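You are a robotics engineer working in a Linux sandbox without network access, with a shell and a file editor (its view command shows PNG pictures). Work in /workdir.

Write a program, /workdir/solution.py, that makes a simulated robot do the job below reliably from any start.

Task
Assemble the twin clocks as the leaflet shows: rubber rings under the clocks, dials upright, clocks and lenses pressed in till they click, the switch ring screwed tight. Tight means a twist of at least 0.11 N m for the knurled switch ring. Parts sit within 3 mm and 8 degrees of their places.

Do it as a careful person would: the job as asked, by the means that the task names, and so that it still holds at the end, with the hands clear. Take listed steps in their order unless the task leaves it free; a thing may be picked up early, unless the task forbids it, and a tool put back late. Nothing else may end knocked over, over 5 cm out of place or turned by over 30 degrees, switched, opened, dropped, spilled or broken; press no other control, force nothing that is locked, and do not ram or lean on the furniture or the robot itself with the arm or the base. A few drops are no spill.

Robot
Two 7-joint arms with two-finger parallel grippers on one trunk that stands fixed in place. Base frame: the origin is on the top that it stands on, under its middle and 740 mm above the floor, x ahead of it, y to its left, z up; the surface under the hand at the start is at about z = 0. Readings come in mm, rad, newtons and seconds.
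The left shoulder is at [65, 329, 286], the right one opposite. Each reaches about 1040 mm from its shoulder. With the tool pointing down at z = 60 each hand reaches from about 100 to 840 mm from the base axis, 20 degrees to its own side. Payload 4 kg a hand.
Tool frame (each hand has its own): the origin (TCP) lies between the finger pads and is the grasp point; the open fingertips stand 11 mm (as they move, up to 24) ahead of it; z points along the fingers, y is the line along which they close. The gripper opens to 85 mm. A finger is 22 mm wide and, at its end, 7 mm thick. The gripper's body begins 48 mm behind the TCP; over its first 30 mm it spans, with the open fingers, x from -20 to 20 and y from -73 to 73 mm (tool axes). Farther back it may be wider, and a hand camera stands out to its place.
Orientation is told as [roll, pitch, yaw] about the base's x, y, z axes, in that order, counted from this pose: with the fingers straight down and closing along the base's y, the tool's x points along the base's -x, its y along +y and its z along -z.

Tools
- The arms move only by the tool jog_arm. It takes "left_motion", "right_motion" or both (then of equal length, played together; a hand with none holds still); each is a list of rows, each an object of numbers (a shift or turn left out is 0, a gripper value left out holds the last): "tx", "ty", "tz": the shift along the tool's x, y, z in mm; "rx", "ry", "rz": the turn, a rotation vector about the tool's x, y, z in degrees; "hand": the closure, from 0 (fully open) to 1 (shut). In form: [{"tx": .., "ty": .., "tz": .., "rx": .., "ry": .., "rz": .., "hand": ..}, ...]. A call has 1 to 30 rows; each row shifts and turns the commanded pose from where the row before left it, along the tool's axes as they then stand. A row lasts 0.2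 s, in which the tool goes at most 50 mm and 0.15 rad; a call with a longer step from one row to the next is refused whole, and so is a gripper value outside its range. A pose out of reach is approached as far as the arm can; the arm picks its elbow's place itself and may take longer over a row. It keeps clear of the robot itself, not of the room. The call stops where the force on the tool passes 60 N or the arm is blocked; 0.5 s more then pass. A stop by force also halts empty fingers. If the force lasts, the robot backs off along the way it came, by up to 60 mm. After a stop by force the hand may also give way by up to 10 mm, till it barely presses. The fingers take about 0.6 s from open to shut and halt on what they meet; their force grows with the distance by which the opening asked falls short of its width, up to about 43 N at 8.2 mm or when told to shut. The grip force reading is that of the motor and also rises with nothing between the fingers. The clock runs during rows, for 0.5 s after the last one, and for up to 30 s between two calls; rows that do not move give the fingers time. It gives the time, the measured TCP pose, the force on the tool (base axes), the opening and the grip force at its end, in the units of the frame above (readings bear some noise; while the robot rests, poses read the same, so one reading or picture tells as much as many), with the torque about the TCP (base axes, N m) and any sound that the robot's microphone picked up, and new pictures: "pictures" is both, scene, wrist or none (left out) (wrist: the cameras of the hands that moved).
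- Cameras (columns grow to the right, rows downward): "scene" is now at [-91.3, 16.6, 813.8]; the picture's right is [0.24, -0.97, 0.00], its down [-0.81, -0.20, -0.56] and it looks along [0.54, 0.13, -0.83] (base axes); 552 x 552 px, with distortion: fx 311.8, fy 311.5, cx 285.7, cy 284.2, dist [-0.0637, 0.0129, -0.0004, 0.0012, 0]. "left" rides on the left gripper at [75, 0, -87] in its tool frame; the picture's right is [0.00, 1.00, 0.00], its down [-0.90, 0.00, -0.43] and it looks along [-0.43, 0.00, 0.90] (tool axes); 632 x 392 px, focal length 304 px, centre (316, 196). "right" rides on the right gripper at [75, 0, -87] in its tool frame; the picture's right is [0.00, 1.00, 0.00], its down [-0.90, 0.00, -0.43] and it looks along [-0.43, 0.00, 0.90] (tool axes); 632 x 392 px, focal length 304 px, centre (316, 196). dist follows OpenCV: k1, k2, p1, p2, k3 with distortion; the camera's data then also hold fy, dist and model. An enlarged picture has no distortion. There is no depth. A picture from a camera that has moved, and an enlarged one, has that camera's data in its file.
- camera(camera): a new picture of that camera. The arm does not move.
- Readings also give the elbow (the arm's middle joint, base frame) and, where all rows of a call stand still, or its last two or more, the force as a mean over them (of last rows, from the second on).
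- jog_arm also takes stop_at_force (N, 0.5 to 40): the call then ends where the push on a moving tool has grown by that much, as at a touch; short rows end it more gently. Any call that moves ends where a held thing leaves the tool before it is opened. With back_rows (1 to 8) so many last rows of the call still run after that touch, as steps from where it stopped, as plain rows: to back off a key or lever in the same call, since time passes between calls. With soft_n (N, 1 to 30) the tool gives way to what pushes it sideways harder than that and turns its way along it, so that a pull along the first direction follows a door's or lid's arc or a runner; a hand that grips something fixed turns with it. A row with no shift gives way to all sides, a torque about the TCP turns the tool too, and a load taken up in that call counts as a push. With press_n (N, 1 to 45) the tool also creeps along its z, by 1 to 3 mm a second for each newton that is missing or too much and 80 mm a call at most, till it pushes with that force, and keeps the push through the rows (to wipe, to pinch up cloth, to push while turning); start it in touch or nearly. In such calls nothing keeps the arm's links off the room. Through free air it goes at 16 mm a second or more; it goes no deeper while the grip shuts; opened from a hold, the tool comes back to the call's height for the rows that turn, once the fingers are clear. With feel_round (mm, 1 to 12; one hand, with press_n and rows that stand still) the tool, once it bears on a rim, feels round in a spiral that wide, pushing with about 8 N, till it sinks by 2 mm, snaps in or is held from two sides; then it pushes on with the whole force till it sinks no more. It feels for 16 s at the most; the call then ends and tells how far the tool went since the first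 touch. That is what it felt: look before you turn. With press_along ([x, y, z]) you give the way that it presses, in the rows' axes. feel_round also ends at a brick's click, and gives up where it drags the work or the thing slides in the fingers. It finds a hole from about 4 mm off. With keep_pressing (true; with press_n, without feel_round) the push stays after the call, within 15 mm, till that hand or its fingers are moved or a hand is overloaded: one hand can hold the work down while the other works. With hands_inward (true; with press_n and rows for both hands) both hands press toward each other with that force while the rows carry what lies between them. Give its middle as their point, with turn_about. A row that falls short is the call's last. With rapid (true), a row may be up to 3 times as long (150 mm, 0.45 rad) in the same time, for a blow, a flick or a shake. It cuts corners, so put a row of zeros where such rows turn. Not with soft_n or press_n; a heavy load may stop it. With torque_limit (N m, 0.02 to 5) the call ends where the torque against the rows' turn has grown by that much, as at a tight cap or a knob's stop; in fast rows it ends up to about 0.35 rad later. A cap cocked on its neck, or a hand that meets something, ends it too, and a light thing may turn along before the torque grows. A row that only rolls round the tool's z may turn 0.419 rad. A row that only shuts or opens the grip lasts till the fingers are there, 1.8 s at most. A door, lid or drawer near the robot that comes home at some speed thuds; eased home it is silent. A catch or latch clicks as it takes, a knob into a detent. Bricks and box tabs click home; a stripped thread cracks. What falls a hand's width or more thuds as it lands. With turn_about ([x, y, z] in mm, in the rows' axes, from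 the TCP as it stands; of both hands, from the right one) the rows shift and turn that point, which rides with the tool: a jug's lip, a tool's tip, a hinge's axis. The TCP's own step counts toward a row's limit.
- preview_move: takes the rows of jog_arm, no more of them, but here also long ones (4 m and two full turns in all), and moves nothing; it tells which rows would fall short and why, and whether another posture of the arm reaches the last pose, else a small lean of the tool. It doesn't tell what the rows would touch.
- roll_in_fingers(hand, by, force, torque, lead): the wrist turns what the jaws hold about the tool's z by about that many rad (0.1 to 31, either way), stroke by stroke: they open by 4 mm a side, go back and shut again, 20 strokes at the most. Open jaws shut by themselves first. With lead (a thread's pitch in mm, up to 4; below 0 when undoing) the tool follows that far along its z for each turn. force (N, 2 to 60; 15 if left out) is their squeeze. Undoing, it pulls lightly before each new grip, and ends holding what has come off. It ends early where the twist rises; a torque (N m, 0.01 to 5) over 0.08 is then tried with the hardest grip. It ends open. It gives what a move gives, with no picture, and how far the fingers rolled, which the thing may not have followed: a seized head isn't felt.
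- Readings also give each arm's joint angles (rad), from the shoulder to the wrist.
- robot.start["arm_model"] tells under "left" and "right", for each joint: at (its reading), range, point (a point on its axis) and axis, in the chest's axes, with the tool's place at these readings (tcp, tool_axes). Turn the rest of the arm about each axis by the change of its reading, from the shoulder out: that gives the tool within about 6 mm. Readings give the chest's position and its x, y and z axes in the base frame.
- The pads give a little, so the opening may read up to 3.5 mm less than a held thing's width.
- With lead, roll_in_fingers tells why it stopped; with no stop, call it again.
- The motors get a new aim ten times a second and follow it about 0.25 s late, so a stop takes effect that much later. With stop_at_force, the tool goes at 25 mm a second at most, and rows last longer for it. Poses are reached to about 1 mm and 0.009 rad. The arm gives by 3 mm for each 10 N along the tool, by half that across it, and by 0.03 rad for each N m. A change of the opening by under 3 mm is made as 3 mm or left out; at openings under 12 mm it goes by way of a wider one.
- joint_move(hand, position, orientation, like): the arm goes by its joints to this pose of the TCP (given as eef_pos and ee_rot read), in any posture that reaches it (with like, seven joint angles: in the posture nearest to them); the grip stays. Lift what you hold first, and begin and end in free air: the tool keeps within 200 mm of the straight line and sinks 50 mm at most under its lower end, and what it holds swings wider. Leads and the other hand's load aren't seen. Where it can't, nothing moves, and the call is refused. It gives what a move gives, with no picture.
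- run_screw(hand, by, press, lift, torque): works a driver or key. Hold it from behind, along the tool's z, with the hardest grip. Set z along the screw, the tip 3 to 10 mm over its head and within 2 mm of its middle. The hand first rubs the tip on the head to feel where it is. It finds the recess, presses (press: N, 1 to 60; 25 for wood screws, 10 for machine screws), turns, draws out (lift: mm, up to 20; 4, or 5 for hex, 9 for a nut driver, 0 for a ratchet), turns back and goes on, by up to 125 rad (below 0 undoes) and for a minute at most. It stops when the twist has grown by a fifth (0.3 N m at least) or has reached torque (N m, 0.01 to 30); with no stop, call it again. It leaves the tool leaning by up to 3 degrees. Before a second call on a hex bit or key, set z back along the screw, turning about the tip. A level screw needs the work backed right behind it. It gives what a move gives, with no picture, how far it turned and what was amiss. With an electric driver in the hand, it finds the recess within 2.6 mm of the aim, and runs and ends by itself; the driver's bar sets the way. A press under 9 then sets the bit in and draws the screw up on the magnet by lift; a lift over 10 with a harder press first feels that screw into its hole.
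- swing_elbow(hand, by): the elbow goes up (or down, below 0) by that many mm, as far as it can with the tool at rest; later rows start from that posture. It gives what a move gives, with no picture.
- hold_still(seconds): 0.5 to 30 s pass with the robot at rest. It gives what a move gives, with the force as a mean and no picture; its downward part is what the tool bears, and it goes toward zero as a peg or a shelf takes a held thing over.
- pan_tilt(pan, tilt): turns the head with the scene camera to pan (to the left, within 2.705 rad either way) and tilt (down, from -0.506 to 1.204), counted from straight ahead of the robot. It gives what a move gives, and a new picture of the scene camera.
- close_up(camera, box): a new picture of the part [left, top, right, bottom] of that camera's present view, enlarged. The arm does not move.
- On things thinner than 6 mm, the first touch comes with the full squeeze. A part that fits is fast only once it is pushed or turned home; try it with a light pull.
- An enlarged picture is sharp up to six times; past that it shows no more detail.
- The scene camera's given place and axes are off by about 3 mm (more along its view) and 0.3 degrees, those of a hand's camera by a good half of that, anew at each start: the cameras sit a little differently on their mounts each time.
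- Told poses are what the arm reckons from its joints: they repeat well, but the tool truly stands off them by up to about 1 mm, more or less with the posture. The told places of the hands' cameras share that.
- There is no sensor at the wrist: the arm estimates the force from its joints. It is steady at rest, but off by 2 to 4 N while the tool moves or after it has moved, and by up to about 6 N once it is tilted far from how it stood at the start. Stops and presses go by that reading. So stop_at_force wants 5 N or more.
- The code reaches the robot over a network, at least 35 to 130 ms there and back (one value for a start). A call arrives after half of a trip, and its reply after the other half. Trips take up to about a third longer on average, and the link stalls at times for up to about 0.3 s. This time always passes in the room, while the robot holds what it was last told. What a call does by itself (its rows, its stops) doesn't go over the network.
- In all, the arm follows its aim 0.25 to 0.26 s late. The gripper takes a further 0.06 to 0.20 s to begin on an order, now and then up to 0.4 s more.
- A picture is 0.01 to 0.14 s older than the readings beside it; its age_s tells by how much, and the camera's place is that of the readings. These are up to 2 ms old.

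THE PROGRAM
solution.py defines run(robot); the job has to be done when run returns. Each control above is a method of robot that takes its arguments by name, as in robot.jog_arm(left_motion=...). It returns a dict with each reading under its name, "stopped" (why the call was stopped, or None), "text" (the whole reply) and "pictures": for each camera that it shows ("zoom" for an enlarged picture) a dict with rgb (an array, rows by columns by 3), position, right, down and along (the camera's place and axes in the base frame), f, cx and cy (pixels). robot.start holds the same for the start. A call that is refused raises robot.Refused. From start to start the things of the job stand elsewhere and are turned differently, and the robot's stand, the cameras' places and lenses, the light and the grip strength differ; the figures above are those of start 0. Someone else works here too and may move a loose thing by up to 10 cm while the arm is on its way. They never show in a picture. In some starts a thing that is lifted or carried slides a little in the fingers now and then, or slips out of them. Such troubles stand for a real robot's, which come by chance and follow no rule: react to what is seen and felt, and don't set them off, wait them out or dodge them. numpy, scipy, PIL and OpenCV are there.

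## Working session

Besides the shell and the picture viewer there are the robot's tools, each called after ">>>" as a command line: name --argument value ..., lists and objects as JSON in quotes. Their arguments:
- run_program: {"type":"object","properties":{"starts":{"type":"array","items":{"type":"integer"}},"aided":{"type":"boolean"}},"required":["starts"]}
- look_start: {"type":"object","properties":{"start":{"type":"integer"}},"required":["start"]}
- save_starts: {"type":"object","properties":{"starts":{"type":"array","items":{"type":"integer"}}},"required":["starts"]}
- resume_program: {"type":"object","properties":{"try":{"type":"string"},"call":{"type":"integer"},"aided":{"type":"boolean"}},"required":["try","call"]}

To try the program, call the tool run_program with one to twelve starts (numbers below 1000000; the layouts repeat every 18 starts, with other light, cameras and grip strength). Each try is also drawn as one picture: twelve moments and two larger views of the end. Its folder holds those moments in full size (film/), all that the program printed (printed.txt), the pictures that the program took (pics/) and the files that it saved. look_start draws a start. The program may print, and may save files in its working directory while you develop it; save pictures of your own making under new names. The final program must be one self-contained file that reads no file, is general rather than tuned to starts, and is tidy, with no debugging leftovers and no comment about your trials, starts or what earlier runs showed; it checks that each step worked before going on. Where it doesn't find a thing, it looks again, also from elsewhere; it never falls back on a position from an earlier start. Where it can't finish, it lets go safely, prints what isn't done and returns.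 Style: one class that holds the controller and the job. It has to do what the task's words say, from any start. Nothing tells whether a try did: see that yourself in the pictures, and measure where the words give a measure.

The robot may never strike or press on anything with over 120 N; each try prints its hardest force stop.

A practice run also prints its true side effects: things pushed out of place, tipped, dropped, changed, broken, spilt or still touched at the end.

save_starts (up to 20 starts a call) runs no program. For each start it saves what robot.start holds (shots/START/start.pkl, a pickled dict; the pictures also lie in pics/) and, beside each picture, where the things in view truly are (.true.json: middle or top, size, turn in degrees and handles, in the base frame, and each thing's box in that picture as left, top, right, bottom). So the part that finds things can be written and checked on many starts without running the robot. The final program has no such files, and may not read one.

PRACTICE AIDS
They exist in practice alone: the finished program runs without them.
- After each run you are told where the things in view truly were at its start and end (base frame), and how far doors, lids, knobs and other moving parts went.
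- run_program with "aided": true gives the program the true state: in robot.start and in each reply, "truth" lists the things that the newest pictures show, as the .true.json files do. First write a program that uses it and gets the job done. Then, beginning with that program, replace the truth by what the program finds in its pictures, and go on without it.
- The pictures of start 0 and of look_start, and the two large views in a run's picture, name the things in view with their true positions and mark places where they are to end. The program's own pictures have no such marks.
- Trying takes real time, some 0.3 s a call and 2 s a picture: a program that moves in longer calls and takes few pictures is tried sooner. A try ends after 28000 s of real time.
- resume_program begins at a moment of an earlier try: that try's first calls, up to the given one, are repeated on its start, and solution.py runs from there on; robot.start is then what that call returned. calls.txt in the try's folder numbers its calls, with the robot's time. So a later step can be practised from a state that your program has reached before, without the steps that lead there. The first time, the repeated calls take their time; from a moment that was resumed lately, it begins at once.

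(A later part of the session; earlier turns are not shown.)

View /workdir/runs/053_start90032/film.png

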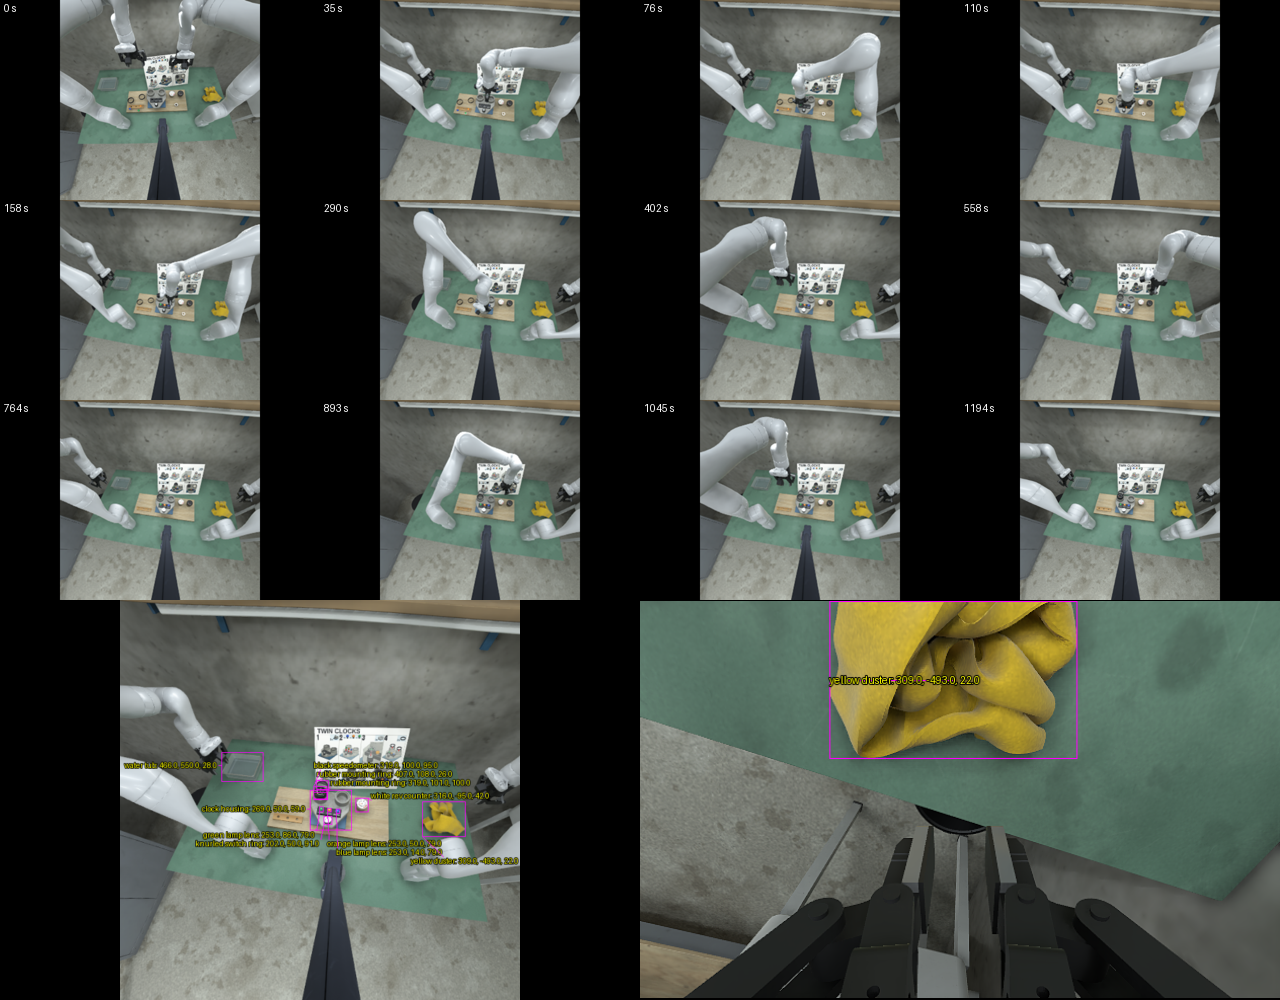

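```bash
cd /workdir; sed -n 205,262p runs/053_start90032/calls.txt | tr '\n' ';'; cd dev; python at.py 053_start90032 345 480 280 all
```

```text
205 341.9 s close_up;206 342.0 s close_up;207 343.8 s preview_move;208 347.7 s jog_arm;209 347.8 s close_up;210 347.9 s preview_move;211 350.1 s jog_arm;212 350.2 s close_up;213 352.4 s jog_arm;214 352.5 s preview_move;215 353.6 s jog_arm;216 353.7 s close_up;217 354.6 s jog_arm;218 357.9 s jog_arm;219 359.1 s jog_arm;220 360.2 s jog_arm;221 361.6 s jog_arm;222 361.7 s preview_move;223 363.4 s jog_arm;224 365.5 s hold_still;225 366.6 s jog_arm;226 366.7 s preview_move;227 371.1 s jog_arm;228 371.2 s close_up;229 371.2 s close_up;230 372.9 s preview_move;231 376.8 s jog_arm;232 376.9 s close_up;233 377.0 s preview_move;234 379.5 s jog_arm;235 379.6 s close_up;236 381.0 s preview_move;237 384.6 s jog_arm;238 384.8 s preview_move;239 388.5 s jog_arm;240 388.6 s close_up;241 388.7 s preview_move;242 391.2 s jog_arm;243 391.3 s close_up;244 392.6 s preview_move;245 397.4 s jog_arm;246 397.4 s close_up;247 397.5 s close_up;248 399.2 s preview_move;249 402.1 s jog_arm;250 402.1 s camera;251 402.3 s preview_move;252 406.0 s jog_arm;253 406.1 s camera;254 407.0 s jog_arm;255 408.0 s jog_arm;256 410.8 s joint_move;257 410.9 s preview_move;258 412.1 s jog_arm;259 412.7 s preview_move;260 415.7 s jog_arm;261 415.8 s camera;262 416.1 s preview_move;(1680, 1400, 3)
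```

View /workdir/v/a.png

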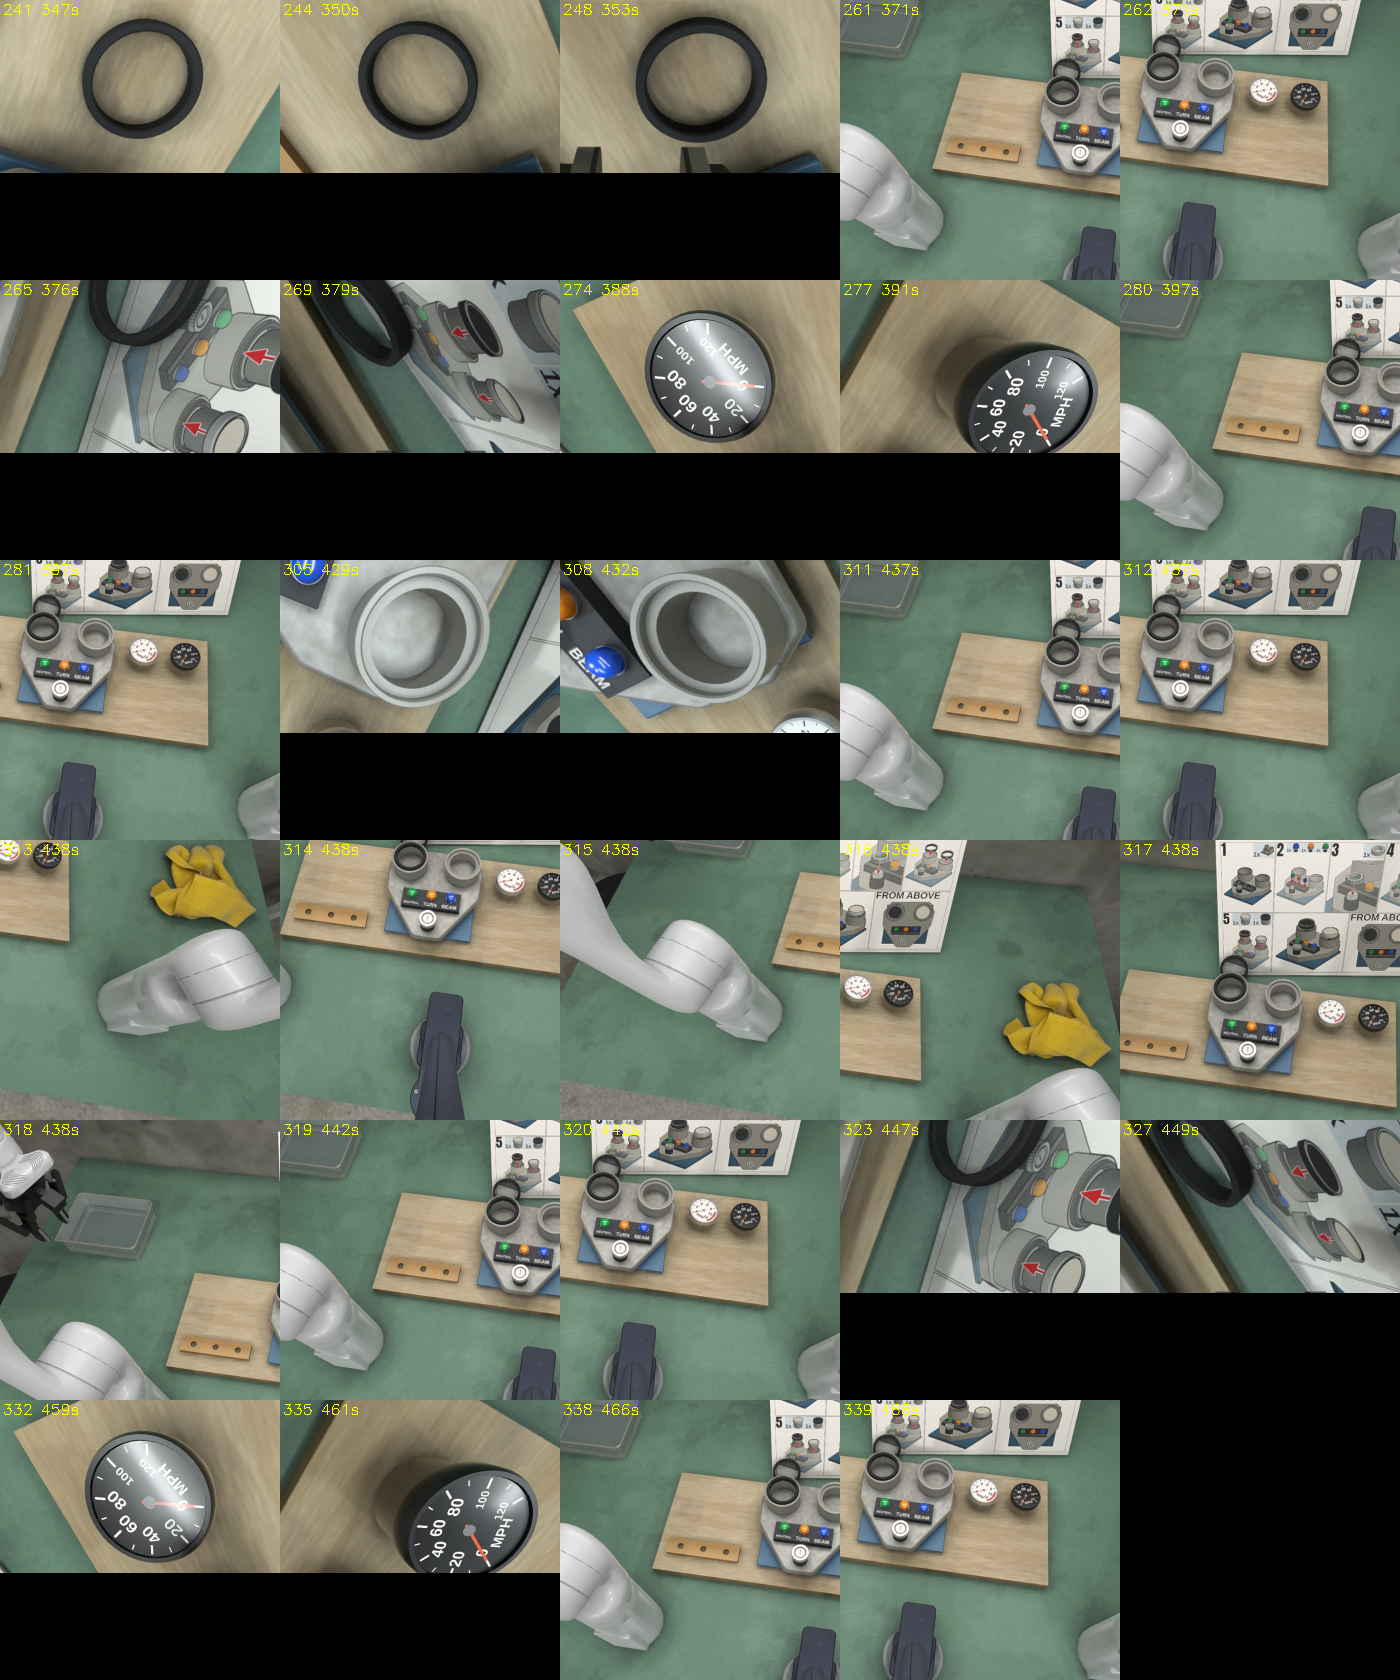

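```bash
cd /workdir; cat src/50_parts.py; grep -n "LEAFLET_LEAN\|BENCH_AREA\|CLUTTER_HEIGHT" src/00_head.py src/05_helpers.py src/06_models.py
```

```text
    # ----------------------------------------------------------------- parts

    @staticmethod
    def hidden(shape, points, eye):
        """Which points, in a part's frame, the part itself hides from an eye."""
        steps = np.geomspace(0.7, 2 * shape.size, 18)[:, None, None]
        probes = points + steps * unit(eye - points)
        radius, height = np.hypot(probes[..., 0], probes[..., 1]), probes[..., 2] + shape.height / 2
        outer = np.interp(height, shape.profile[:, 1], shape.profile[:, 0], left=0, right=0)
        return ((radius < outer - 0.3) & (radius > shape.bore * 1.01)
                & (np.abs(probes[..., 2]) < shape.height / 2 - 0.05)).any(0)

    def outline(self, shape, eye):
        """The edges of a part that an eye in its frame sees."""
        facing = swing(UP, unit(-eye))
        loops = list(shape.marks)
        for rim in shape.rims:
            local = (rim - eye) @ facing
            loops.append(rim[cv2.convexHull((local[:, :2] / local[:, 2:] * 100).astype(np.float32),
                                            returnPoints=False).ravel()])
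        points, tangents = along_loops(loops, shape.size / 12)
        keep = ~self.hidden(shape, points, eye)
        return points[keep], tangents[keep]

    def part_pattern(self, view, shape, centre, axis):
        frame = swing(UP, axis)
        eye = (view.position - centre) @ frame
        points, tangents = self.outline(shape, eye)
        patches = []
        for shade, skin in shape.skins.items():
            normals, to_eye = unit(skin[:, 3:]), unit(eye - skin[:, :3])
            areas = (skin[:, 3:] * to_eye).sum(1)
            if shade == "chrome":
                mirrored = 2 * normals * (normals * to_eye).sum(1)[:, None] - to_eye
                areas = areas * (mirrored @ frame[2] > 0)
            skin, areas = skin[areas > 0], areas[areas > 0]
            areas = areas * ~self.hidden(shape, skin[:, :3], eye)
            patches.append((skin[:, :3] @ frame.T + centre, areas))
        whole = max(sum(areas.sum() for _, areas in patches), shape.area)
        patches = [(skin, 0.6 * areas / whole) for skin, areas in patches]
        return self.pattern(view, (points @ frame.T + centre, tangents @ frame.T, 1.0), patches)

    def likeness(self, name, views, centre, axis):
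        """How well each view shows a part at a pose: by its edges, and by its shades."""
        shape, scores = SHAPES[name], []
        for view in views:
            view = self.redrawn(view, centre, shape.size * 1.3, shape.size / 45)
            pixels, weights = self.part_pattern(view, shape, centre, axis)
            layers = (sample(self.features(view, shape.skins, 0.7), pixels) * weights).sum(0)
            scores.append((layers[:2].sum(), layers[2:].sum()))
        return np.array(scores)

    def refine(self, name, views, centre, axis, slack=(5, 5, 5, 0.3, 0.3), frame=None, rough=True):
        """A part's pose fitted to the edges; the slack is along and about the axes of a frame."""
        shape, frame = SHAPES[name], swing(UP, axis) if frame is None else frame
        upright = swing(UP, axis)

        def pose_of(values):
            return centre + frame @ values[:3], cv2.Rodrigues(frame[:, :2] @ values[3:])[0] @ upright

        def edges_for(view, values, edges):
            position, rotation = pose_of(values)
            edges = edges or self.outline(shape, (view.position - position) @ rotation)
            return view, edges[0] @ rotation.T + position, edges[1] @ rotation.T, edges

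        near = [self.redrawn(view, centre, shape.size * 1.5, shape.size / 60) for view in views]
        reaches = shape.size / 30 * np.array([3, 2.4, 1.8, 1.3] * rough + [1, 0.8, 0.8])
        values, _ = self.fit_edges(near, edges_for, np.zeros(5), reaches, np.array(slack))
        position, rotation = pose_of(values)
        scores = self.likeness(name, views, position, rotation[:, 2])
        return Record(name=name, centre=position, axis=rotation[:, 2], scores=scores, score=scores.mean(0).sum())

    @staticmethod
    def attitudes(name, step):
        """Directions that a part's axis may have as it lies about."""
        tilts = {"lens": (30, 60, 90, 120, 155, 180), "clock": (25, 45, 63, 83, 180), "ring": (18, 35, 55, 90)}
        return [UP] + [heading(angle) * np.sin(tilt) + UP * np.cos(tilt)
                       for tilt in np.array(tilts[name.split()[1]]) * DEG
                       for angle in np.arange(0, 2 * np.pi, step / max(np.sin(tilt), 0.01))]

    def best_places(self, name, views, point, places, axes, grain):
        """For each direction of a part's axis, the best of some places near a point; the best of them first."""
        shape = SHAPES[name]
        span = np.linalg.norm(places - point, axis=1).max()
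        near = [self.redrawn(view, point, shape.size + span, grain) for view in views]
        features = [self.features(view, shape.skins, 1.3) for view in near]
        trials = []
        for axis in axes:
            scores = sum(self.votes(view, layers, self.part_pattern(view, shape, point, axis), point, places)
                         for view, layers in zip(near, features))
            scores[places[:, 2] + (shape.corners @ swing(UP, axis)[2]).min() < -4] = -9
            trials.append((scores.max(), places[scores.argmax()], axis))
        return [trial[1:] for trial in sorted(trials, key=lambda trial: -trial[0])]

    def standing(self, name, views, point, level, span):
        """The best fit of a part that stands upright on some level near a point."""
        shape = SHAPES[name]
        point, steps = np.r_[point[:2], level + shape.height / 2], np.arange(-span, span, shape.size / 50)
        centre, _ = self.best_places(name, views, point, point + lattice(steps, steps, [0]), [UP], shape.size / 50)[0]
        return self.refine(name, views, centre, UP, (2, 2, 0.01, 1e-4, 1e-4), rough=False)

    def recognise(self, name, views, point, span=20, levels=(0, BOARD_TOP)):
        """The pose that fits a part best near a point, in pictures from several directions."""
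        grain = SHAPES[name].size / 20
        steps = np.arange(-span, span + 0.1, 1.5 * grain)
        places = point + lattice(steps, steps, np.arange(-22, 22, 1.5 * grain))
        trials = self.best_places(name, views, point, places, self.attitudes(name, 18 * DEG), grain)
        free, upright = (max(fits, key=lambda fit: fit.score) for fits in (
            [self.refine(name, views, *trial) for trial in trials[:12]],
            [self.standing(name, views, point, level, span) for level in levels]))
        nearly_upright = angle_between(free.axis, UP) < (14 if SHAPES[name].bore else 25) * DEG
        allowance = (0.1 if name == "rubber ring" else 0.25) if nearly_upright else 0.05
        return upright if upright.score + allowance > free.score and self.plausible(upright) else free

    def ring_topside(self, views, ring):
        """The direction of the switch ring's top; its underside is the face with a chamfer round the bore."""
        spokes = circle(0, 0, 0, 1, 48) @ swing(UP, ring.axis).T
        radii = np.arange(9.6, 13.3, 0.1)
        vote = ring.axis @ self.ring_top
        for view in views:
            facing = ring.axis @ unit(view.position - ring.centre)
            face = ring.centre + np.sign(facing) * ring.axis * SHAPES[ring.name].height / 2
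            view = self.redrawn(view, face, 18, 0.12)
            colour = sample(self.log_colour(view), self.project(view, face + radii[:, None, None] * spokes))
            contrast = np.linalg.norm(colour[4:] - colour[:-4], axis=2)
            floor = np.maximum(0.3 * contrast.max(0), 0.08)
            edges = contrast[1:-1] >= np.maximum(np.maximum(contrast[2:], contrast[:-2]), floor)
            first = (radii[3:-3, None] * edges).max(0).reshape(2, -1)
            plainness = np.clip(2.5 * (BETWEEN_BORE_AND_CHAMFER - first.mean(0)), -1, 1) * first.all(0)
            vote += facing * abs(facing) * plainness.mean()
            log("   face", facing, plainness.mean())
        return ring.axis * np.copysign(1, vote)

    def read_dial(self, views, clock):
        """The direction of a clock's needle, how clearly it shows, and which of the clocks this is."""
        spokes = circle(0, 0, 0, 1, 360) @ swing(UP, clock.axis).T
        hub = clock.centre + 23.5 * clock.axis
        lines = (hub + np.arange(4, 20, 0.5)[:, None, None, None] * spokes
                 + np.arange(-2.5, 2.6, 0.25)[:, None, None] * np.cross(clock.axis, spokes))
        needle, clarity, marks = 0, 0, 0
        for view in views:
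            view = self.redrawn(view, hub, 30, 0.25)
            colour = sample(self.log_colour(view), self.project(view, lines))
            red = colour @ [1, -0.5, -0.5]
            red = red - np.median(red)
            redness = np.sqrt(np.maximum(red, 0)).mean(0) ** 2
            around = (redness.max(0).argmax() + np.arange(-15, 16)) % 360
            weights = np.maximum(redness[:, around] - 0.7 * redness.max(), 0).sum(0)
            needle = needle + unit(weights @ spokes[around] + 1e-12) * redness.max() ** 2
            clarity = max(clarity, float(redness.max()))
            light = (255 * ramp(np.exp(colour[:, 10, :, 1]), 0, 300)).astype(np.uint8)
            marks += np.mean((light - cv2.medianBlur(light, 19).astype(float)) ** 3)
        return unit(needle + 1e-12), clarity, "black clock" if marks > 0 else "white clock"

src/00_head.py:39:BENCH_AREA = np.array([[-40.0, -500.0], [640.0, 660.0]])
src/00_head.py:40:CLUTTER_HEIGHT, HEADWAY = 70.0, 10.0
src/00_head.py:43:LEAFLET_LEAN = 27 * DEG
src/06_models.py:16:    return points[:, :1] * [np.sin(LEAFLET_LEAN), 0, np.cos(LEAFLET_LEAN)] + points[:, 1:2] * [0, 1, 0]
```

```bash
cd /workdir; cat src/60_grasp.py; sed -n 1,200p src/70_job.py
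```

```text
    # -------------------------------------------------------------- grasping

    @staticmethod
    def grips(name, for_fitting):
        """Ways to hold a part, each with its centre and its axis in the tool's frame."""
        hold, shape = HOLDS[KIND[name]], SHAPES[name]
        band, offsets = np.linspace(*hold.band, 5), {hold.offset, -hold.offset}
        if for_fitting:
            choices = [0], (0,) if shape.bore else (0, -5, 5), [band.mean() - hold.tips]
        else:
            choices = np.arange(-170, 181, 10) * DEG, (0,) if hold.offset else range(-8, 9, 2), (0, 1.5, 3, 5, 7, 10)
        for tilt, aside, depth, offset in itertools.product(*choices, offsets):
            axis, middle = turn([0, 1, 0], tilt) @ -UP, np.array([aside, offset, tip_reach(hold.width) - depth])
            x, _, z = (middle + np.outer(band - band.mean(), axis)).T
            bite = ramp(np.minimum(tip_reach(hold.width) - z, PAD_HALF_WIDTH - np.abs(x)), 0, 5).mean()
            if for_fitting or bite > 0.35 and not (hold.offset and abs(axis[0]) > np.sin(52 * DEG)):
                yield Record(name=name, centre=middle + axis * (shape.height / 2 - band.mean()), axis=axis,
                             width=hold.width, for_fitting=for_fitting,
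                             cost=abs(aside) / 4 if for_fitting else 2 * (1 - bite))
        if KIND[name] != "clock" and not for_fitting:
            for end, aside, depth in itertools.product((1, -1), (0, -2.5, 2.5, -5, 5), (3, 6)):
                yield Record(name=name, centre=np.array([aside, 0, tip_reach(shape.height) - depth + shape.bore]),
                             axis=np.array([0.0, end, 0.0]), width=shape.height, for_fitting=False, cost=2 - depth / 6)

    @staticmethod
    def tool_poses(grip, centre, axis):
        """The positions and rotations of a downward tool, all round a part's axis, that put it at a pose."""
        endwise = abs(grip.axis[1]) > 0.7
        across = np.array([1.0, 0, 0]) if endwise else np.array([0, 1.0, 0])
        across = unit(across - grip.axis * (across @ grip.axis))
        in_tool = np.column_stack([np.cross(across, grip.axis), across, grip.axis])
        spins = np.arctan2(axis[1], axis[0]) + np.arange(0, 360, 5 if endwise else 15)[:, None] * DEG
        rotations = swing(UP, axis) @ Rotation.from_rotvec(spins * UP).as_matrix() @ in_tool.T
        rotations = rotations[rotations[:, 2, 2] < -np.cos(62 * DEG)]
        return centre - rotations @ grip.centre, rotations

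    def ways_to_rest(self, grip, bearings):
        """Tool poses that stand a held part on level ground at the origin; failing that, those that lay it down."""
        shape = SHAPES[grip.name]
        points = np.vstack([self.tool_points(grip.width), self.tool_points(grip.width + 12)])

        def ways(bearing, tilt, fall, cost):
            axis = heading(bearing or 0) * np.sin(tilt * DEG) + UP * np.cos(tilt * DEG)
            positions, rotations = self.tool_poses(grip, -UP * (shape.corners @ swing(UP, axis)[2]).min(), axis)
            gaps = np.maximum(1.4 - positions[:, 2] - (rotations[:, 2] @ points.T).min(1), 0)
            return [Record(bearing=bearing, position=position + gap * UP, rotation=rotation,
                           cost=cost * (1 + abs(axis[2]) / 3) + 0.6 * gap / fall + 1.5 * (1 + rotation[2, 2]))
                    for position, rotation, gap in zip(positions, rotations, gaps) if gap <= fall]

        return ways(None, 0, 1.5, 0) or [way for bearing in bearings for tilt in HOLDS[KIND[grip.name]].lying
                                         for way in ways(bearing, tilt, 5, 4)]

    @staticmethod
    def wrist_strain(hand, rotation):
        """How near, from 0 to 1, the wrist's last joint is to its ends."""
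        yaw = np.arctan2(-rotation[1, 0], -rotation[0, 0])
        return float(ramp(abs(wrap(yaw - SIDE[hand] * 130 * DEG)), 110 * DEG, 170 * DEG))

    def cramp(self, positions, rotation):
        """A cost for bringing the hand's body nearer to an arm's column than the robot allows."""
        body = self.hand_points(25) @ rotation.T + positions[..., None, :]
        distance = min(np.linalg.norm((body - shoulder)[..., :2], axis=-1).min() for shoulder in SHOULDER.values())
        return 4 * ramp(distance, COLUMN_BERTH + 8, COLUMN_BERTH - 4)

    def crowding(self, views, points):
        """The share of some points that lie, for all that the views tell, in a loose thing."""
        taken = np.ones(len(points))
        for view in views:
            if not hasattr(view, "bare"):
                view.bare = (1 - self.shade(view, "taken")) * view.seen
            taken = np.minimum(taken, 1 - sample(view.bare, self.project(view, points)))
        return float((taken * (points[:, 2] < self.height_at(points) + 25)).mean())

    def overhang(self, views, points, spot, radius):
        """A cost for tool points that reach into a loose clock or hang low over any thing but that at a spot."""
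        cost = 0.0
        for clock in self.bulky:
            if np.linalg.norm((clock - spot)[:2]) > 22:
                distances = np.linalg.norm((points - clock)[points[:, 2] < clock[2] + 20, :2], axis=1)
                cost = max(cost, 6 * ramp(distances.min(initial=99), 42, 30))
        ground = np.column_stack([points[:, :2], self.height_at(points) + 8])
        low = (points[:, 2] < CLUTTER_HEIGHT) & (ground[:, 2] < BOARD_TOP + 9)
        low &= np.linalg.norm((points - spot)[:, :2], axis=1) > radius + 25
        return cost + (40 * self.crowding(views, ground[low]) * low.mean() if low.any() else 0)

    def clear_grasps(self, part, for_fitting, heights):
        """For each orientation and opening of the tool, the best grasp that keeps over a map."""
        best = {}
        for grip in self.grips(part.name, for_fitting):
            positions, rotations = self.tool_poses(grip, part.centre, part.axis)
            resting = None
            for spare in (17, 8) if len(positions) else ():
                fingers, body = self.finger_points(grip.width + spare), self.hand_points(grip.width + spare)
                points = np.vstack([self.finger_points(grip.width), fingers, fingers - 40 * UP, body * [1.1, 1.1, 1]])
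                world = points @ rotations.transpose(0, 2, 1) + positions[:, None]
                rooms = (world[..., 2] - self.height_at(world, heights)).min(1)
                if resting is None and rooms.max() > 1.2:
                    resting = min((way.cost for way in self.ways_to_rest(grip, [0])), default=np.inf)
                for position, rotation, room in zip(*(values[rooms > 1.2] for values in (positions, rotations, rooms))):
                    cost = grip.cost + resting + 0.6 * (spare < 17) + 1.5 * (1 + rotation[2, 2] + ramp(room, 4, 0))
                    key = (spare, grip.centre[1], *rotation.round(2).ravel())
                    if cost < (best[key].cost if key in best else np.inf):
                        best[key] = Record(grip=grip, opening=grip.width + spare, cost=cost, position=position,
                                           rotation=rotation, offset=grip.centre[1], stretch=np.zeros(3))
        return best.values()

    def times_failed(self, position, rotation):
        return sum(np.linalg.norm(other - position) < 12 and np.abs(np.diag(turned.T @ rotation))[1:].min() > 0.93
                   for other, turned in self.failed_tries)

    def grasps(self, part, seat, for_fitting, heights):
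        """Grasps of a part with either hand, the best first."""
        found, views = [], part.views + self.overview
        for grasp in self.clear_grasps(part, for_fitting, heights):
            position, rotation = grasp.position, grasp.rotation
            if self.headroom([(position - back * rotation[:, 2], rotation) for back in (0, 100)]) < 0:
                continue
            fingers, body = (points(grasp.opening) @ rotation.T + position
                             for points in (self.finger_points, self.hand_points))
            cost = grasp.cost + 12 * self.crowding(views, fingers)
            cost += self.overhang(views, np.vstack([fingers, body]), part.centre, SHAPES[part.name].size)
            cost += 1.5 * self.times_failed(position, rotation) + self.cramp(position, rotation)
            for hand in HANDS:
                ease = self.ease(hand, position, rotation)
                effort = cost + 1.5 * (1 - ease) + self.wrist_strain(hand, rotation)
                effort += 0.3 * (hand != part.views[0].camera) + 0.02 * (3 - np.trace(self.pose(hand)[1].T @ rotation))
                if for_fitting:
                    effort += 4 * (self.ease(hand, self.seat_centre(seat)) < 0.05)
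                    if part.needle is not None:
                        effort += self.awkwardness(hand, seat, swing(part.needle, self.needle_aim()) @ rotation)
                if ease > 0:
                    found.append(Record(**{**vars(grasp), "hand": hand, "cost": effort}))
        return sorted(found, key=lambda grasp: grasp.cost)

    def hover(self, position, rotation, points, away):
        """The nearest place, some way off a pose, from which the tool can travel."""
        for distance in (60, 75, 95, 120, 150):
            if self.clearance([(position + away * distance, rotation)], points, self.airspace) >= HEADWAY:
                break
        return position + away * distance

    @staticmethod
    def varied(options, count):
        """The first few of some options that differ clearly in the tool's orientation."""
        chosen = []
        for option in options:
            rivals = [other for other in chosen if other.hand == option.hand]
            if all(np.trace(other.rotation.T @ option.rotation) < 2.95 for other in rivals):
                chosen.append(option)
                yield option
                if len(chosen) == count:
                    return

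    def approach(self, options):
        """Brings a hand before the best of some poses that its arm can reach; gives that option, or None."""
        options = list(self.varied(options, 30))
        log("options", len(options), [g.hand[0] + "%.1f" % g.cost for g in options[:4]])
        for insist, batch in ((False, options[:8]), (True, options[:2]), (False, options[8:])):
            for option in sorted(batch, key=lambda option: option.cost + 0.7 * (option.hand != batch[0].hand)):
                hand, position, rotation = option.hand, option.position, option.rotation
                back = -rotation[:, 2]
                start = self.hover(position + 10 * back, rotation, self.tool_points(option.opening), back)
                self.use(hand)
                if abs(self.width(hand) - option.opening) > 2:
                    self.open_to(hand, option.opening)
                self.failed_tries.append((position, rotation))
                then = [(position + share * option.stretch, rotation) for share in (0, 0.6)]
                if self.travel(hand, start, rotation, then, insist):
                    return option
                self.failed_tries.pop()
        return None

    def confinement(self, point, size, floor):
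        """A cost for what would stand round a part at a point: on all sides, and on its two most open ones."""
        around = np.stack([point + circle(0, 0, 0, size + room) for room in (2, 8, 14, 25)])
        blocked = self.height_at(around) > floor + 3
        opposite = blocked[:3].reshape(6, -1).mean(0)
        most_open = np.mean([np.roll(opposite, steps) for steps in range(5)], 0).min()
        return 6 * (blocked.mean() + most_open + (floor < 30) * self.crowding(self.overview, around[3]))

    def raking_tracks(self, part, body):
        """For each direction, the free stretch that brings a part most into the open, with a cost.

        A part that lies on its side may roll off instead of sliding along."""
        floor, hand = body[:, 2].min(), self.hands_for(part.centre)[0]
        core, rolling = body + 0.2 * (part.centre - body), np.cross(UP, part.axis)
        for way in map(heading, np.arange(0, 360, 15) * DEG):
            tracks = []
            for length in RAKE_LENGTHS:
                track = np.outer(np.linspace(0, length, 7), way)
                if (self.height_at(core + track[2:, None]) <= floor + 3).all():
                    ends = part.centre + [track[-1], rolling * np.clip(track[-1] @ rolling, -20, 20)]
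                    cost = sum(self.confinement(end, SHAPES[part.name].size, floor) for end in ends)
                    cost -= (self.ease(hand, ends[0]) + length / 100 + 0.5 * abs(way @ part.axis)
                             + way[0] * (part.centre[0] < OPEN_LANE - 150))
                    tracks.append((cost, way, track))
            if tracks:
                yield min(tracks, key=lambda entry: entry[0])

    def raking_starts(self, body, way, rotation):
        """Where the shut fingers may begin to move a body: behind it, or on its top; each with a cost."""
        tool, tips = self.finger_points(0) @ rotation.T, rotation @ UP * tip_reach(0)
        floor, top, aside = body[:, 2].min(), body[:, 2].max(), np.cross(UP, way)
        middle = (body.min(0) + body.max(0)) / 2
        for shift in (0, -5, 5):
            position = np.r_[(middle + (shift - tips @ aside) * aside)[:2], floor + 3 - tool[:, 2].min()]
            low = (tool + position)[tool[:, 2] + position[2] < top + 2]
            yield abs(shift) / 10, position - way * ((low @ way).max() - (body @ way).min() + 3), False
        lowest = tool[tool[:, 2] < tool[:, 2].min() + 1].mean(0)
        yield 1.2, np.r_[middle[:2], top - 1] - lowest, True

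    def raking_strokes(self, part):
        """Strokes of the shut fingers that draw a part into the open, the best first."""
        body, points = self.body(part), self.tool_points(0) * [1.05, 1.05, 1]
        leans = [np.eye(3)] + [turn(heading(bearing * DEG), lean * DEG)
                               for bearing in range(0, 360, 30) for lean in (18, 32, 44)]
        strokes = []
        for (cost, way, track), lean, quarter in itertools.product(self.raking_tracks(part, body), leans, range(4)):
            rotation = lean @ turn(UP, np.arctan2(way[1], way[0]) + quarter * np.pi / 2) @ TOOL_DOWN
            for extra, position, on_top in self.raking_starts(body, way, rotation):
                room = self.clearance([(position + step, rotation) for step in track], points, self.heights)
                if room > 1.2 and self.headroom([(position + track[-1], rotation)]) > 0:
                    effort = cost + extra + 2 * (1 + rotation[2, 2]) - 0.3 * (quarter % 2)
                    effort += 1.5 * self.times_failed(position, rotation) + self.cramp(position + track, rotation)
                    strokes += [Record(hand=hand, position=position, rotation=rotation, opening=0, grip=None,
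                                       stretch=track[-1], on_top=on_top,
                                       cost=effort - 1.5 * ease + self.wrist_strain(hand, rotation))
                                for hand in HANDS for ease in [self.ease(hand, position, rotation)] if ease > 0]
< truncated lines 229-368 >
...elf.placed(self.board, lattice(np.arange(-75, 76, 15), np.arange(-245, 246, 15), [BOARD_TOP])):
            room = 0
            for radius in np.arange(0, SHAPES[name].size + 46, 6):
                ring = spot + circle(0, 0, 0, radius, 24)
                off_level = self.height_at(ring) - BOARD_TOP
                if off_level.max() > 0 or self.crowding(self.overview, ring + 4 * UP) > tolerance:
                    break
                if off_level.min() < 0 and radius < SHAPES[name].size + 10:
                    break
                room = radius - SHAPES[name].size
            room = min([room] + [np.linalg.norm((clock - spot)[:2]) - 45 - SHAPES[name].size for clock in self.bulky])
            ease = max(min(self.ease(hand, spot + 20 * UP), self.ease(hand, np.r_[self.housing[:2], 90]))
                       for hand in HANDS)
            if room > 8 and ease > 0.3:
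                spots.append((room / 20 + ease, spot))
        return sorted(spots, key=lambda entry: -entry[0])

    def regrasp_cost(self, spot, bearing, width):
        """How awkward it is to take a part that lies at a spot from the side of its top, so as to stand it up."""
        position, rotation = spot + 25 * UP, turn(UP, bearing) @ turn([0, 1, 0], 45 * DEG) @ TOOL_DOWN
        body = self.hand_points(width + 17)
        ease = max(self.ease(hand, position, rotation) for hand in HANDS)
        ease = min(ease, self.headroom([(position, rotation)]) / 70 - 1,
                   self.clearance([(position, rotation)], body, self.heights) / 10)
        if ease <= 0:
            return np.inf
        return 1.5 * (1 - ease) + self.overhang(self.overview, body @ rotation.T + position, spot, 0)

    def resting_options(self):
        """Tool poses that set the held part on a free spot, the best first."""
        grip, hand = self.grip, self.grip.hand
        points = self.tool_points(grip.width + 12)
        here, turned = self.pose(hand)
        bearings = np.arange(0, 360, 30) * DEG
        ways = sorted(self.ways_to_rest(grip, bearings), key=lambda way: way.cost)[:48]
        options = []
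        for merit, spot in (self.free_spots(grip.name, 0.05) or self.free_spots(grip.name, 0.6))[:60]:
            onward = {bearing: 0 if bearing is None else self.regrasp_cost(spot, bearing, grip.width)
                      for bearing in {way.bearing for way in ways}}
            for way in ways:
                position, rotation = spot + way.position, way.rotation
                ease = self.ease(hand, position, rotation)
                if (ease > 0 and self.clearance([(position, rotation)], points, self.heights) > 1.2
                        and self.headroom([(position - 70 * rotation[:, 2], rotation)]) > 0):
                    cost = (way.cost + min(onward[way.bearing], 9) - merit - 1.5 * ease
                            + np.linalg.norm(position - here) / 400 + 0.15 * (3 - np.trace(turned.T @ rotation))
                            + self.wrist_strain(hand, rotation)
                            + self.overhang(self.overview, points @ rotation.T + position, spot, 0))
                    options.append(Record(hand=hand, position=position, rotation=rotation, cost=cost))
        return sorted(options, key=lambda option: option.cost)

    def set_down(self):
        """Stands the held part on a free spot, or else lays it there so that it can be stood up next."""
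        grip, hand = self.grip, self.grip.hand
        options = list(self.varied(self.resting_options(), 24))
        for insist, batch in ((False, options), (True, options[:3])):
            for option in batch:
                position, rotation = option.position, option.rotation
                above = self.hover(position, rotation, self.tool_points(grip.width, grip), UP)
                then = [(position, rotation), (position - 70 * rotation[:, 2], rotation)]
                if self.travel(hand, above, rotation, then, insist):
                    log("set down at", option.position, "tool z", rotation[:, 2], "axis", rotation @ grip.axis)
                    self.check_grip()
                    self.glide(hand, self.line((above, rotation), (position + 18 * UP, rotation), 20))
                    self.feel_towards(hand, position - 0.5 * UP, rotation, 3)
                    log("landed", self.pose(hand)[0] - position)
                    self.let_go(12)
                    if grip.name == "switch ring":
                        self.ring_top = 0.3 * rotation @ grip.axis
                    return
        raise Setback(f"there is no place in reach to set the {grip.name} down")

    # --------------------------------------------------------------- fitting

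    def seat_centre(self, seat, foot=None):
        height = (seat.foot if foot is None else foot) + SHAPES[seat.part].height / 2
        return self.placed(self.housing, [*seat.at, height])

    @staticmethod
    def beneath(seat):
        return [other for other in SEATS[:SEATS.index(seat)] if other.at == seat.at]

    def needle_aim(self):
        return heading(self.housing[2] + NEEDLE_AT_REST)

    def fitting_rotation(self, near):
        """The tool's orientation, close to a given one, that holds the part upright and a dial the right way up."""
        grip = self.grip
        rotation = swing(near @ grip.axis, UP) @ near
        if grip.needle is not None:
            needle = rotation @ grip.needle
            rotation = turn(UP, np.arctan2(*self.needle_aim()[1::-1]) - np.arctan2(*needle[1::-1])) @ rotation
        return rotation

    def tool_over(self, seat, foot, rotation):
        return self.seat_centre(seat, foot) - rotation @ self.grip.centre

    def foot_height(self):
        position, rotation = self.pose(self.grip.hand)
        return (position + rotation @ self.grip.centre)[2] - SHAPES[self.grip.name].height / 2

    def awkwardness(self, hand, seat, rotation):
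        """A cost for fitting with the tool so turned: the wrist near its ends, or the part over the recesses."""
        waiting = self.seat_centre(seat) - SIGHTING_OFFSET * rotation[:, 0] - self.placed(self.housing, [*RECESS, 0])
        return 2 * self.wrist_strain(hand, rotation) + ramp(np.linalg.norm(waiting[:2]), 90, 30)

    def carry_to(self, seat):
        """Carries the held part to where the hand's camera looks down on its seat; tells whether that is in reach."""
        hand = self.grip.hand
        level = max(top[0, 2] for top in self.fixtures()) + HEADWAY + 12
        turns = (0, 30, -30, 60, -60, 90, -90, 135, -135, 180) if self.grip.needle is None else (0,)
        options = [(self.fitting_rotation(turn(UP, angle * DEG) @ self.pose(hand)[1]), angle) for angle in turns]
        options.sort(key=lambda option: self.awkwardness(hand, seat, option[0]) + abs(option[1]) / 400)
        for insist, batch in ((False, options), (True, options[:1])):
            for rotation, _ in batch:
                above, home = (self.tool_over(seat, foot, rotation) for foot in (level, seat.foot))
                then = [(above, rotation), (home, rotation)]
                if self.travel(hand, above - SIGHTING_OFFSET * rotation[:, 0], rotation, then, insist):
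                    return True
        return False

    def sight_seat(self, seat):
        """Measures the housing past the held part."""
        hand = self.grip.hand
        position, rotation = self.pose(hand)
        view = self.close_up(hand, self.seat_centre(seat, seat.mouth), 70)
        view = self.masked(view, [self.load_points(self.grip) @ rotation.T + position])
        place, quality = self.track_housing([view], 15, np.arange(-9, 10, 1.5) * DEG, (4, 3, 2.5, 2, 1.5, 1, 1), 0.4)
        log("sight seat", (place - self.housing) * [1, 1, 57.3], quality)
        save("seat", view, self, (housing_model(self.fitted), place))
        for other in self.beneath(seat):
            centre = self.placed(place, [*other.at, self.seat_centre(other)[2]])
            log("beneath", self.likeness(other.part, [view], centre, UP))
            if self.likeness(other.part, [view], centre, UP)[0, 1] < -0.1:
                self.fitted.remove(other)
                raise Setback(f"the {other.label} is gone")
        if quality < 0.4:
            raise Setback("the housing is not where it was")
        self.housing = place

    def press(self, hand, force, **options):
        """Presses straight down."""
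        down = (self.pose(hand)[1].T @ -UP).tolist()
        self.jog(hand, [{}] * 10, press_n=force, press_along=down, **options)
        log("press", force, options, self.pose(hand)[0], np.array(self.state[hand + "_ee_rot"]) / DEG, self.state[hand + "_contact_force"], brief(self.state))

    def enter(self, seat):
        """Lowers the held part into the mouth of its seat, feeling for it if it does not slip in.

        If a clock will not go in, the ring beneath it has to be looked at again."""
        hand, kind = self.grip.hand, KIND[seat.part]
        rotation = self.fitting_rotation(self.pose(hand)[1])
        level = self.foot_height()
        above, near = ((self.tool_over(seat, foot, rotation), rotation) for foot in (level, seat.mouth + 8))
        self.glide(hand, self.line(self.pose(hand), above, 20) + self.line(above, near, 15))
        inside = max(seat.foot + 3, seat.mouth - 20) if kind == "clock" else seat.mouth - 5
        self.check_grip()
        self.begun.add(seat.label)
        self.clicked = False
        self.feel_towards(hand, self.tool_over(seat, inside, rotation), rotation, 3)
        log("enter foot", self.foot_height(), inside, np.array(self.state[hand + "_ee_rot"]) / DEG, self.state[hand + "_contact_force"], brief(self.state))
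        if self.foot_height() > inside + 2.2:
            self.press(hand, 10, feel_round=4)
            log("felt foot", self.foot_height())
        if self.foot_height() > (CUP_LEDGE if kind == "clock" else seat.mouth) - 2:
            self.grip.for_fitting = False
            self.fitted = [other for other in self.fitted if other not in self.beneath(seat)]
            raise Setback(f"the {seat.label} does not go in")

    def lower_onto(self, seat, hand, height, start):
        """Brings the empty, upright tool down over a seat."""
        rotation = swing(self.pose(hand)[1][:, 2], -UP) @ self.pose(hand)[1]
        position = np.r_[self.seat_centre(seat)[:2], height]
        if not self.travel(hand, position + start * UP, rotation, [(position, rotation)]):
            raise Setback(f"the {seat.label} is out of reach")
        self.feel_towards(hand, position, rotation)

    def push_home(self, seat, hand):
        """Presses on the top of a lens or on the bezel of a clock with the fingertips; tells whether it clicked."""
        width = 44 if KIND[seat.part] == "clock" else 0
        self.clicked = False
        self.open_to(hand, width)
        self.lower_onto(seat, hand, seat.foot + SHAPES[seat.part].height + tip_reach(width) + 2, 30)
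        self.press(hand, 34)
        self.withdraw(hand)
        return self.clicked

    def tighten(self, hand):
        """Screws the switch ring down; tells whether the twist rose to the torque.

        A ring that only spins is that much likelier to lie upside down."""
        for _ in range(3):
            self.state = self.robot.roll_in_fingers(hand=hand, by=10, force=30, lead=THREAD_PITCH,
                                                    torque=TIGHTENING_TORQUE)
            log("roll", self.pose(hand)[0], brief(self.state))
            if self.state["stopped"]:
                break
        tight = "rose to the torque" in self.state["text"]
        if not tight:
            self.ring_top = self.ring_top - UP
        self.open_to(hand, 44)
        self.withdraw(hand)
        return tight

    def square_dial(self):
        """Takes a last look at a clock in its cup, as it may have turned in the fingers, and sets its dial upright."""
        self.look_in_hand()
        position, rotation = self.pose(self.grip.hand)
        error = self.dial_error(rotation @ self.grip.needle)
        log("square", error / DEG)
        if abs(error) > 1.5 * DEG:
            self.move(self.grip.hand, position, turn(UP, -error) @ rotation)

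    def fasten(self, seat):
        hand, kind = self.grip.hand, KIND[seat.part]
        self.enter(seat)
        if kind == "clock":
            self.square_dial()
        if not self.clicked:
            self.press(hand, HOLDS[kind].force)
        log("pressed foot", self.foot_height(), seat.foot)
        if kind == "switch ring":
            self.grip = None
            fast = self.tighten(hand)
        else:
            self.let_go(10)
            fast = self.clicked or kind == "rubber ring" or self.push_home(seat, hand)
        if fast:
            self.fastened.add(seat.label)

    def dial_error(self, needle):
        return wrap(np.arctan2(*needle[1::-1]) - self.housing[2] - NEEDLE_AT_REST)

    def inspect(self, seat, hands):
        """Looks at a seat from two sides; tells whether its part is on it as it should be."""
        centre, kind = self.seat_centre(seat), KIND[seat.part]
        views = self.two_views(centre, SHAPES[seat.part].size + 14, hands)
        if not views:
            raise Setback(f"the {seat.label} can not be looked at")
        part = self.refine(seat.part, views, centre, UP, (2, 2, 2, 0.06, 0.06))
        for view in views: save("inspect", view, self, part)  # DEBUG
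        truly(self, seat.part, centre, np.eye(3))
        miss, tilt = part.centre - centre, angle_between(part.axis, UP)
        log("sits?", seat.label, miss, tilt / DEG, part.scores.ravel())
        if kind == "clock":
            needle, clarity, _ = self.read_dial(views, part)
            log("dial error", self.dial_error(needle) / DEG, clarity)
            if clarity > 0.1 and abs(self.dial_error(needle)) > 7 * DEG:
                return False
        if kind == "rubber ring" and part.scores[:, 0].mean() < 0.7:
            return False
        depth, lean = (2.5, 4 * DEG) if SHAPES[seat.part].bore else (4.5, 8 * DEG)
        return self.plausible(part) and np.linalg.norm(miss[:2]) < 3.5 and abs(miss[2]) < depth and tilt < lean

    def finish_in_place(self, seat, part):
        """Fastens a part that is on its seat already; tells whether that was what it needed."""
        hand, kind = part.views[0].camera, KIND[seat.part]
        miss = part.centre - self.seat_centre(seat)
        if np.linalg.norm(miss[:2]) > 3.5 or miss[2] > 5 or not self.upright(part):
            return False
        if kind == "rubber ring":
            return self.inspect(seat, [hand])
        if kind == "clock" and abs(self.dial_error(part.needle)) > 6.5 * DEG:
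            return False
        if seat.label in self.fastened:
            return True
        if kind == "switch ring":
            self.open_to(hand, 44)
            self.lower_onto(seat, hand, part.centre[2] - 3 + tip_reach(31), 30)
            return self.tighten(hand)
        return self.push_home(seat, hand)
```

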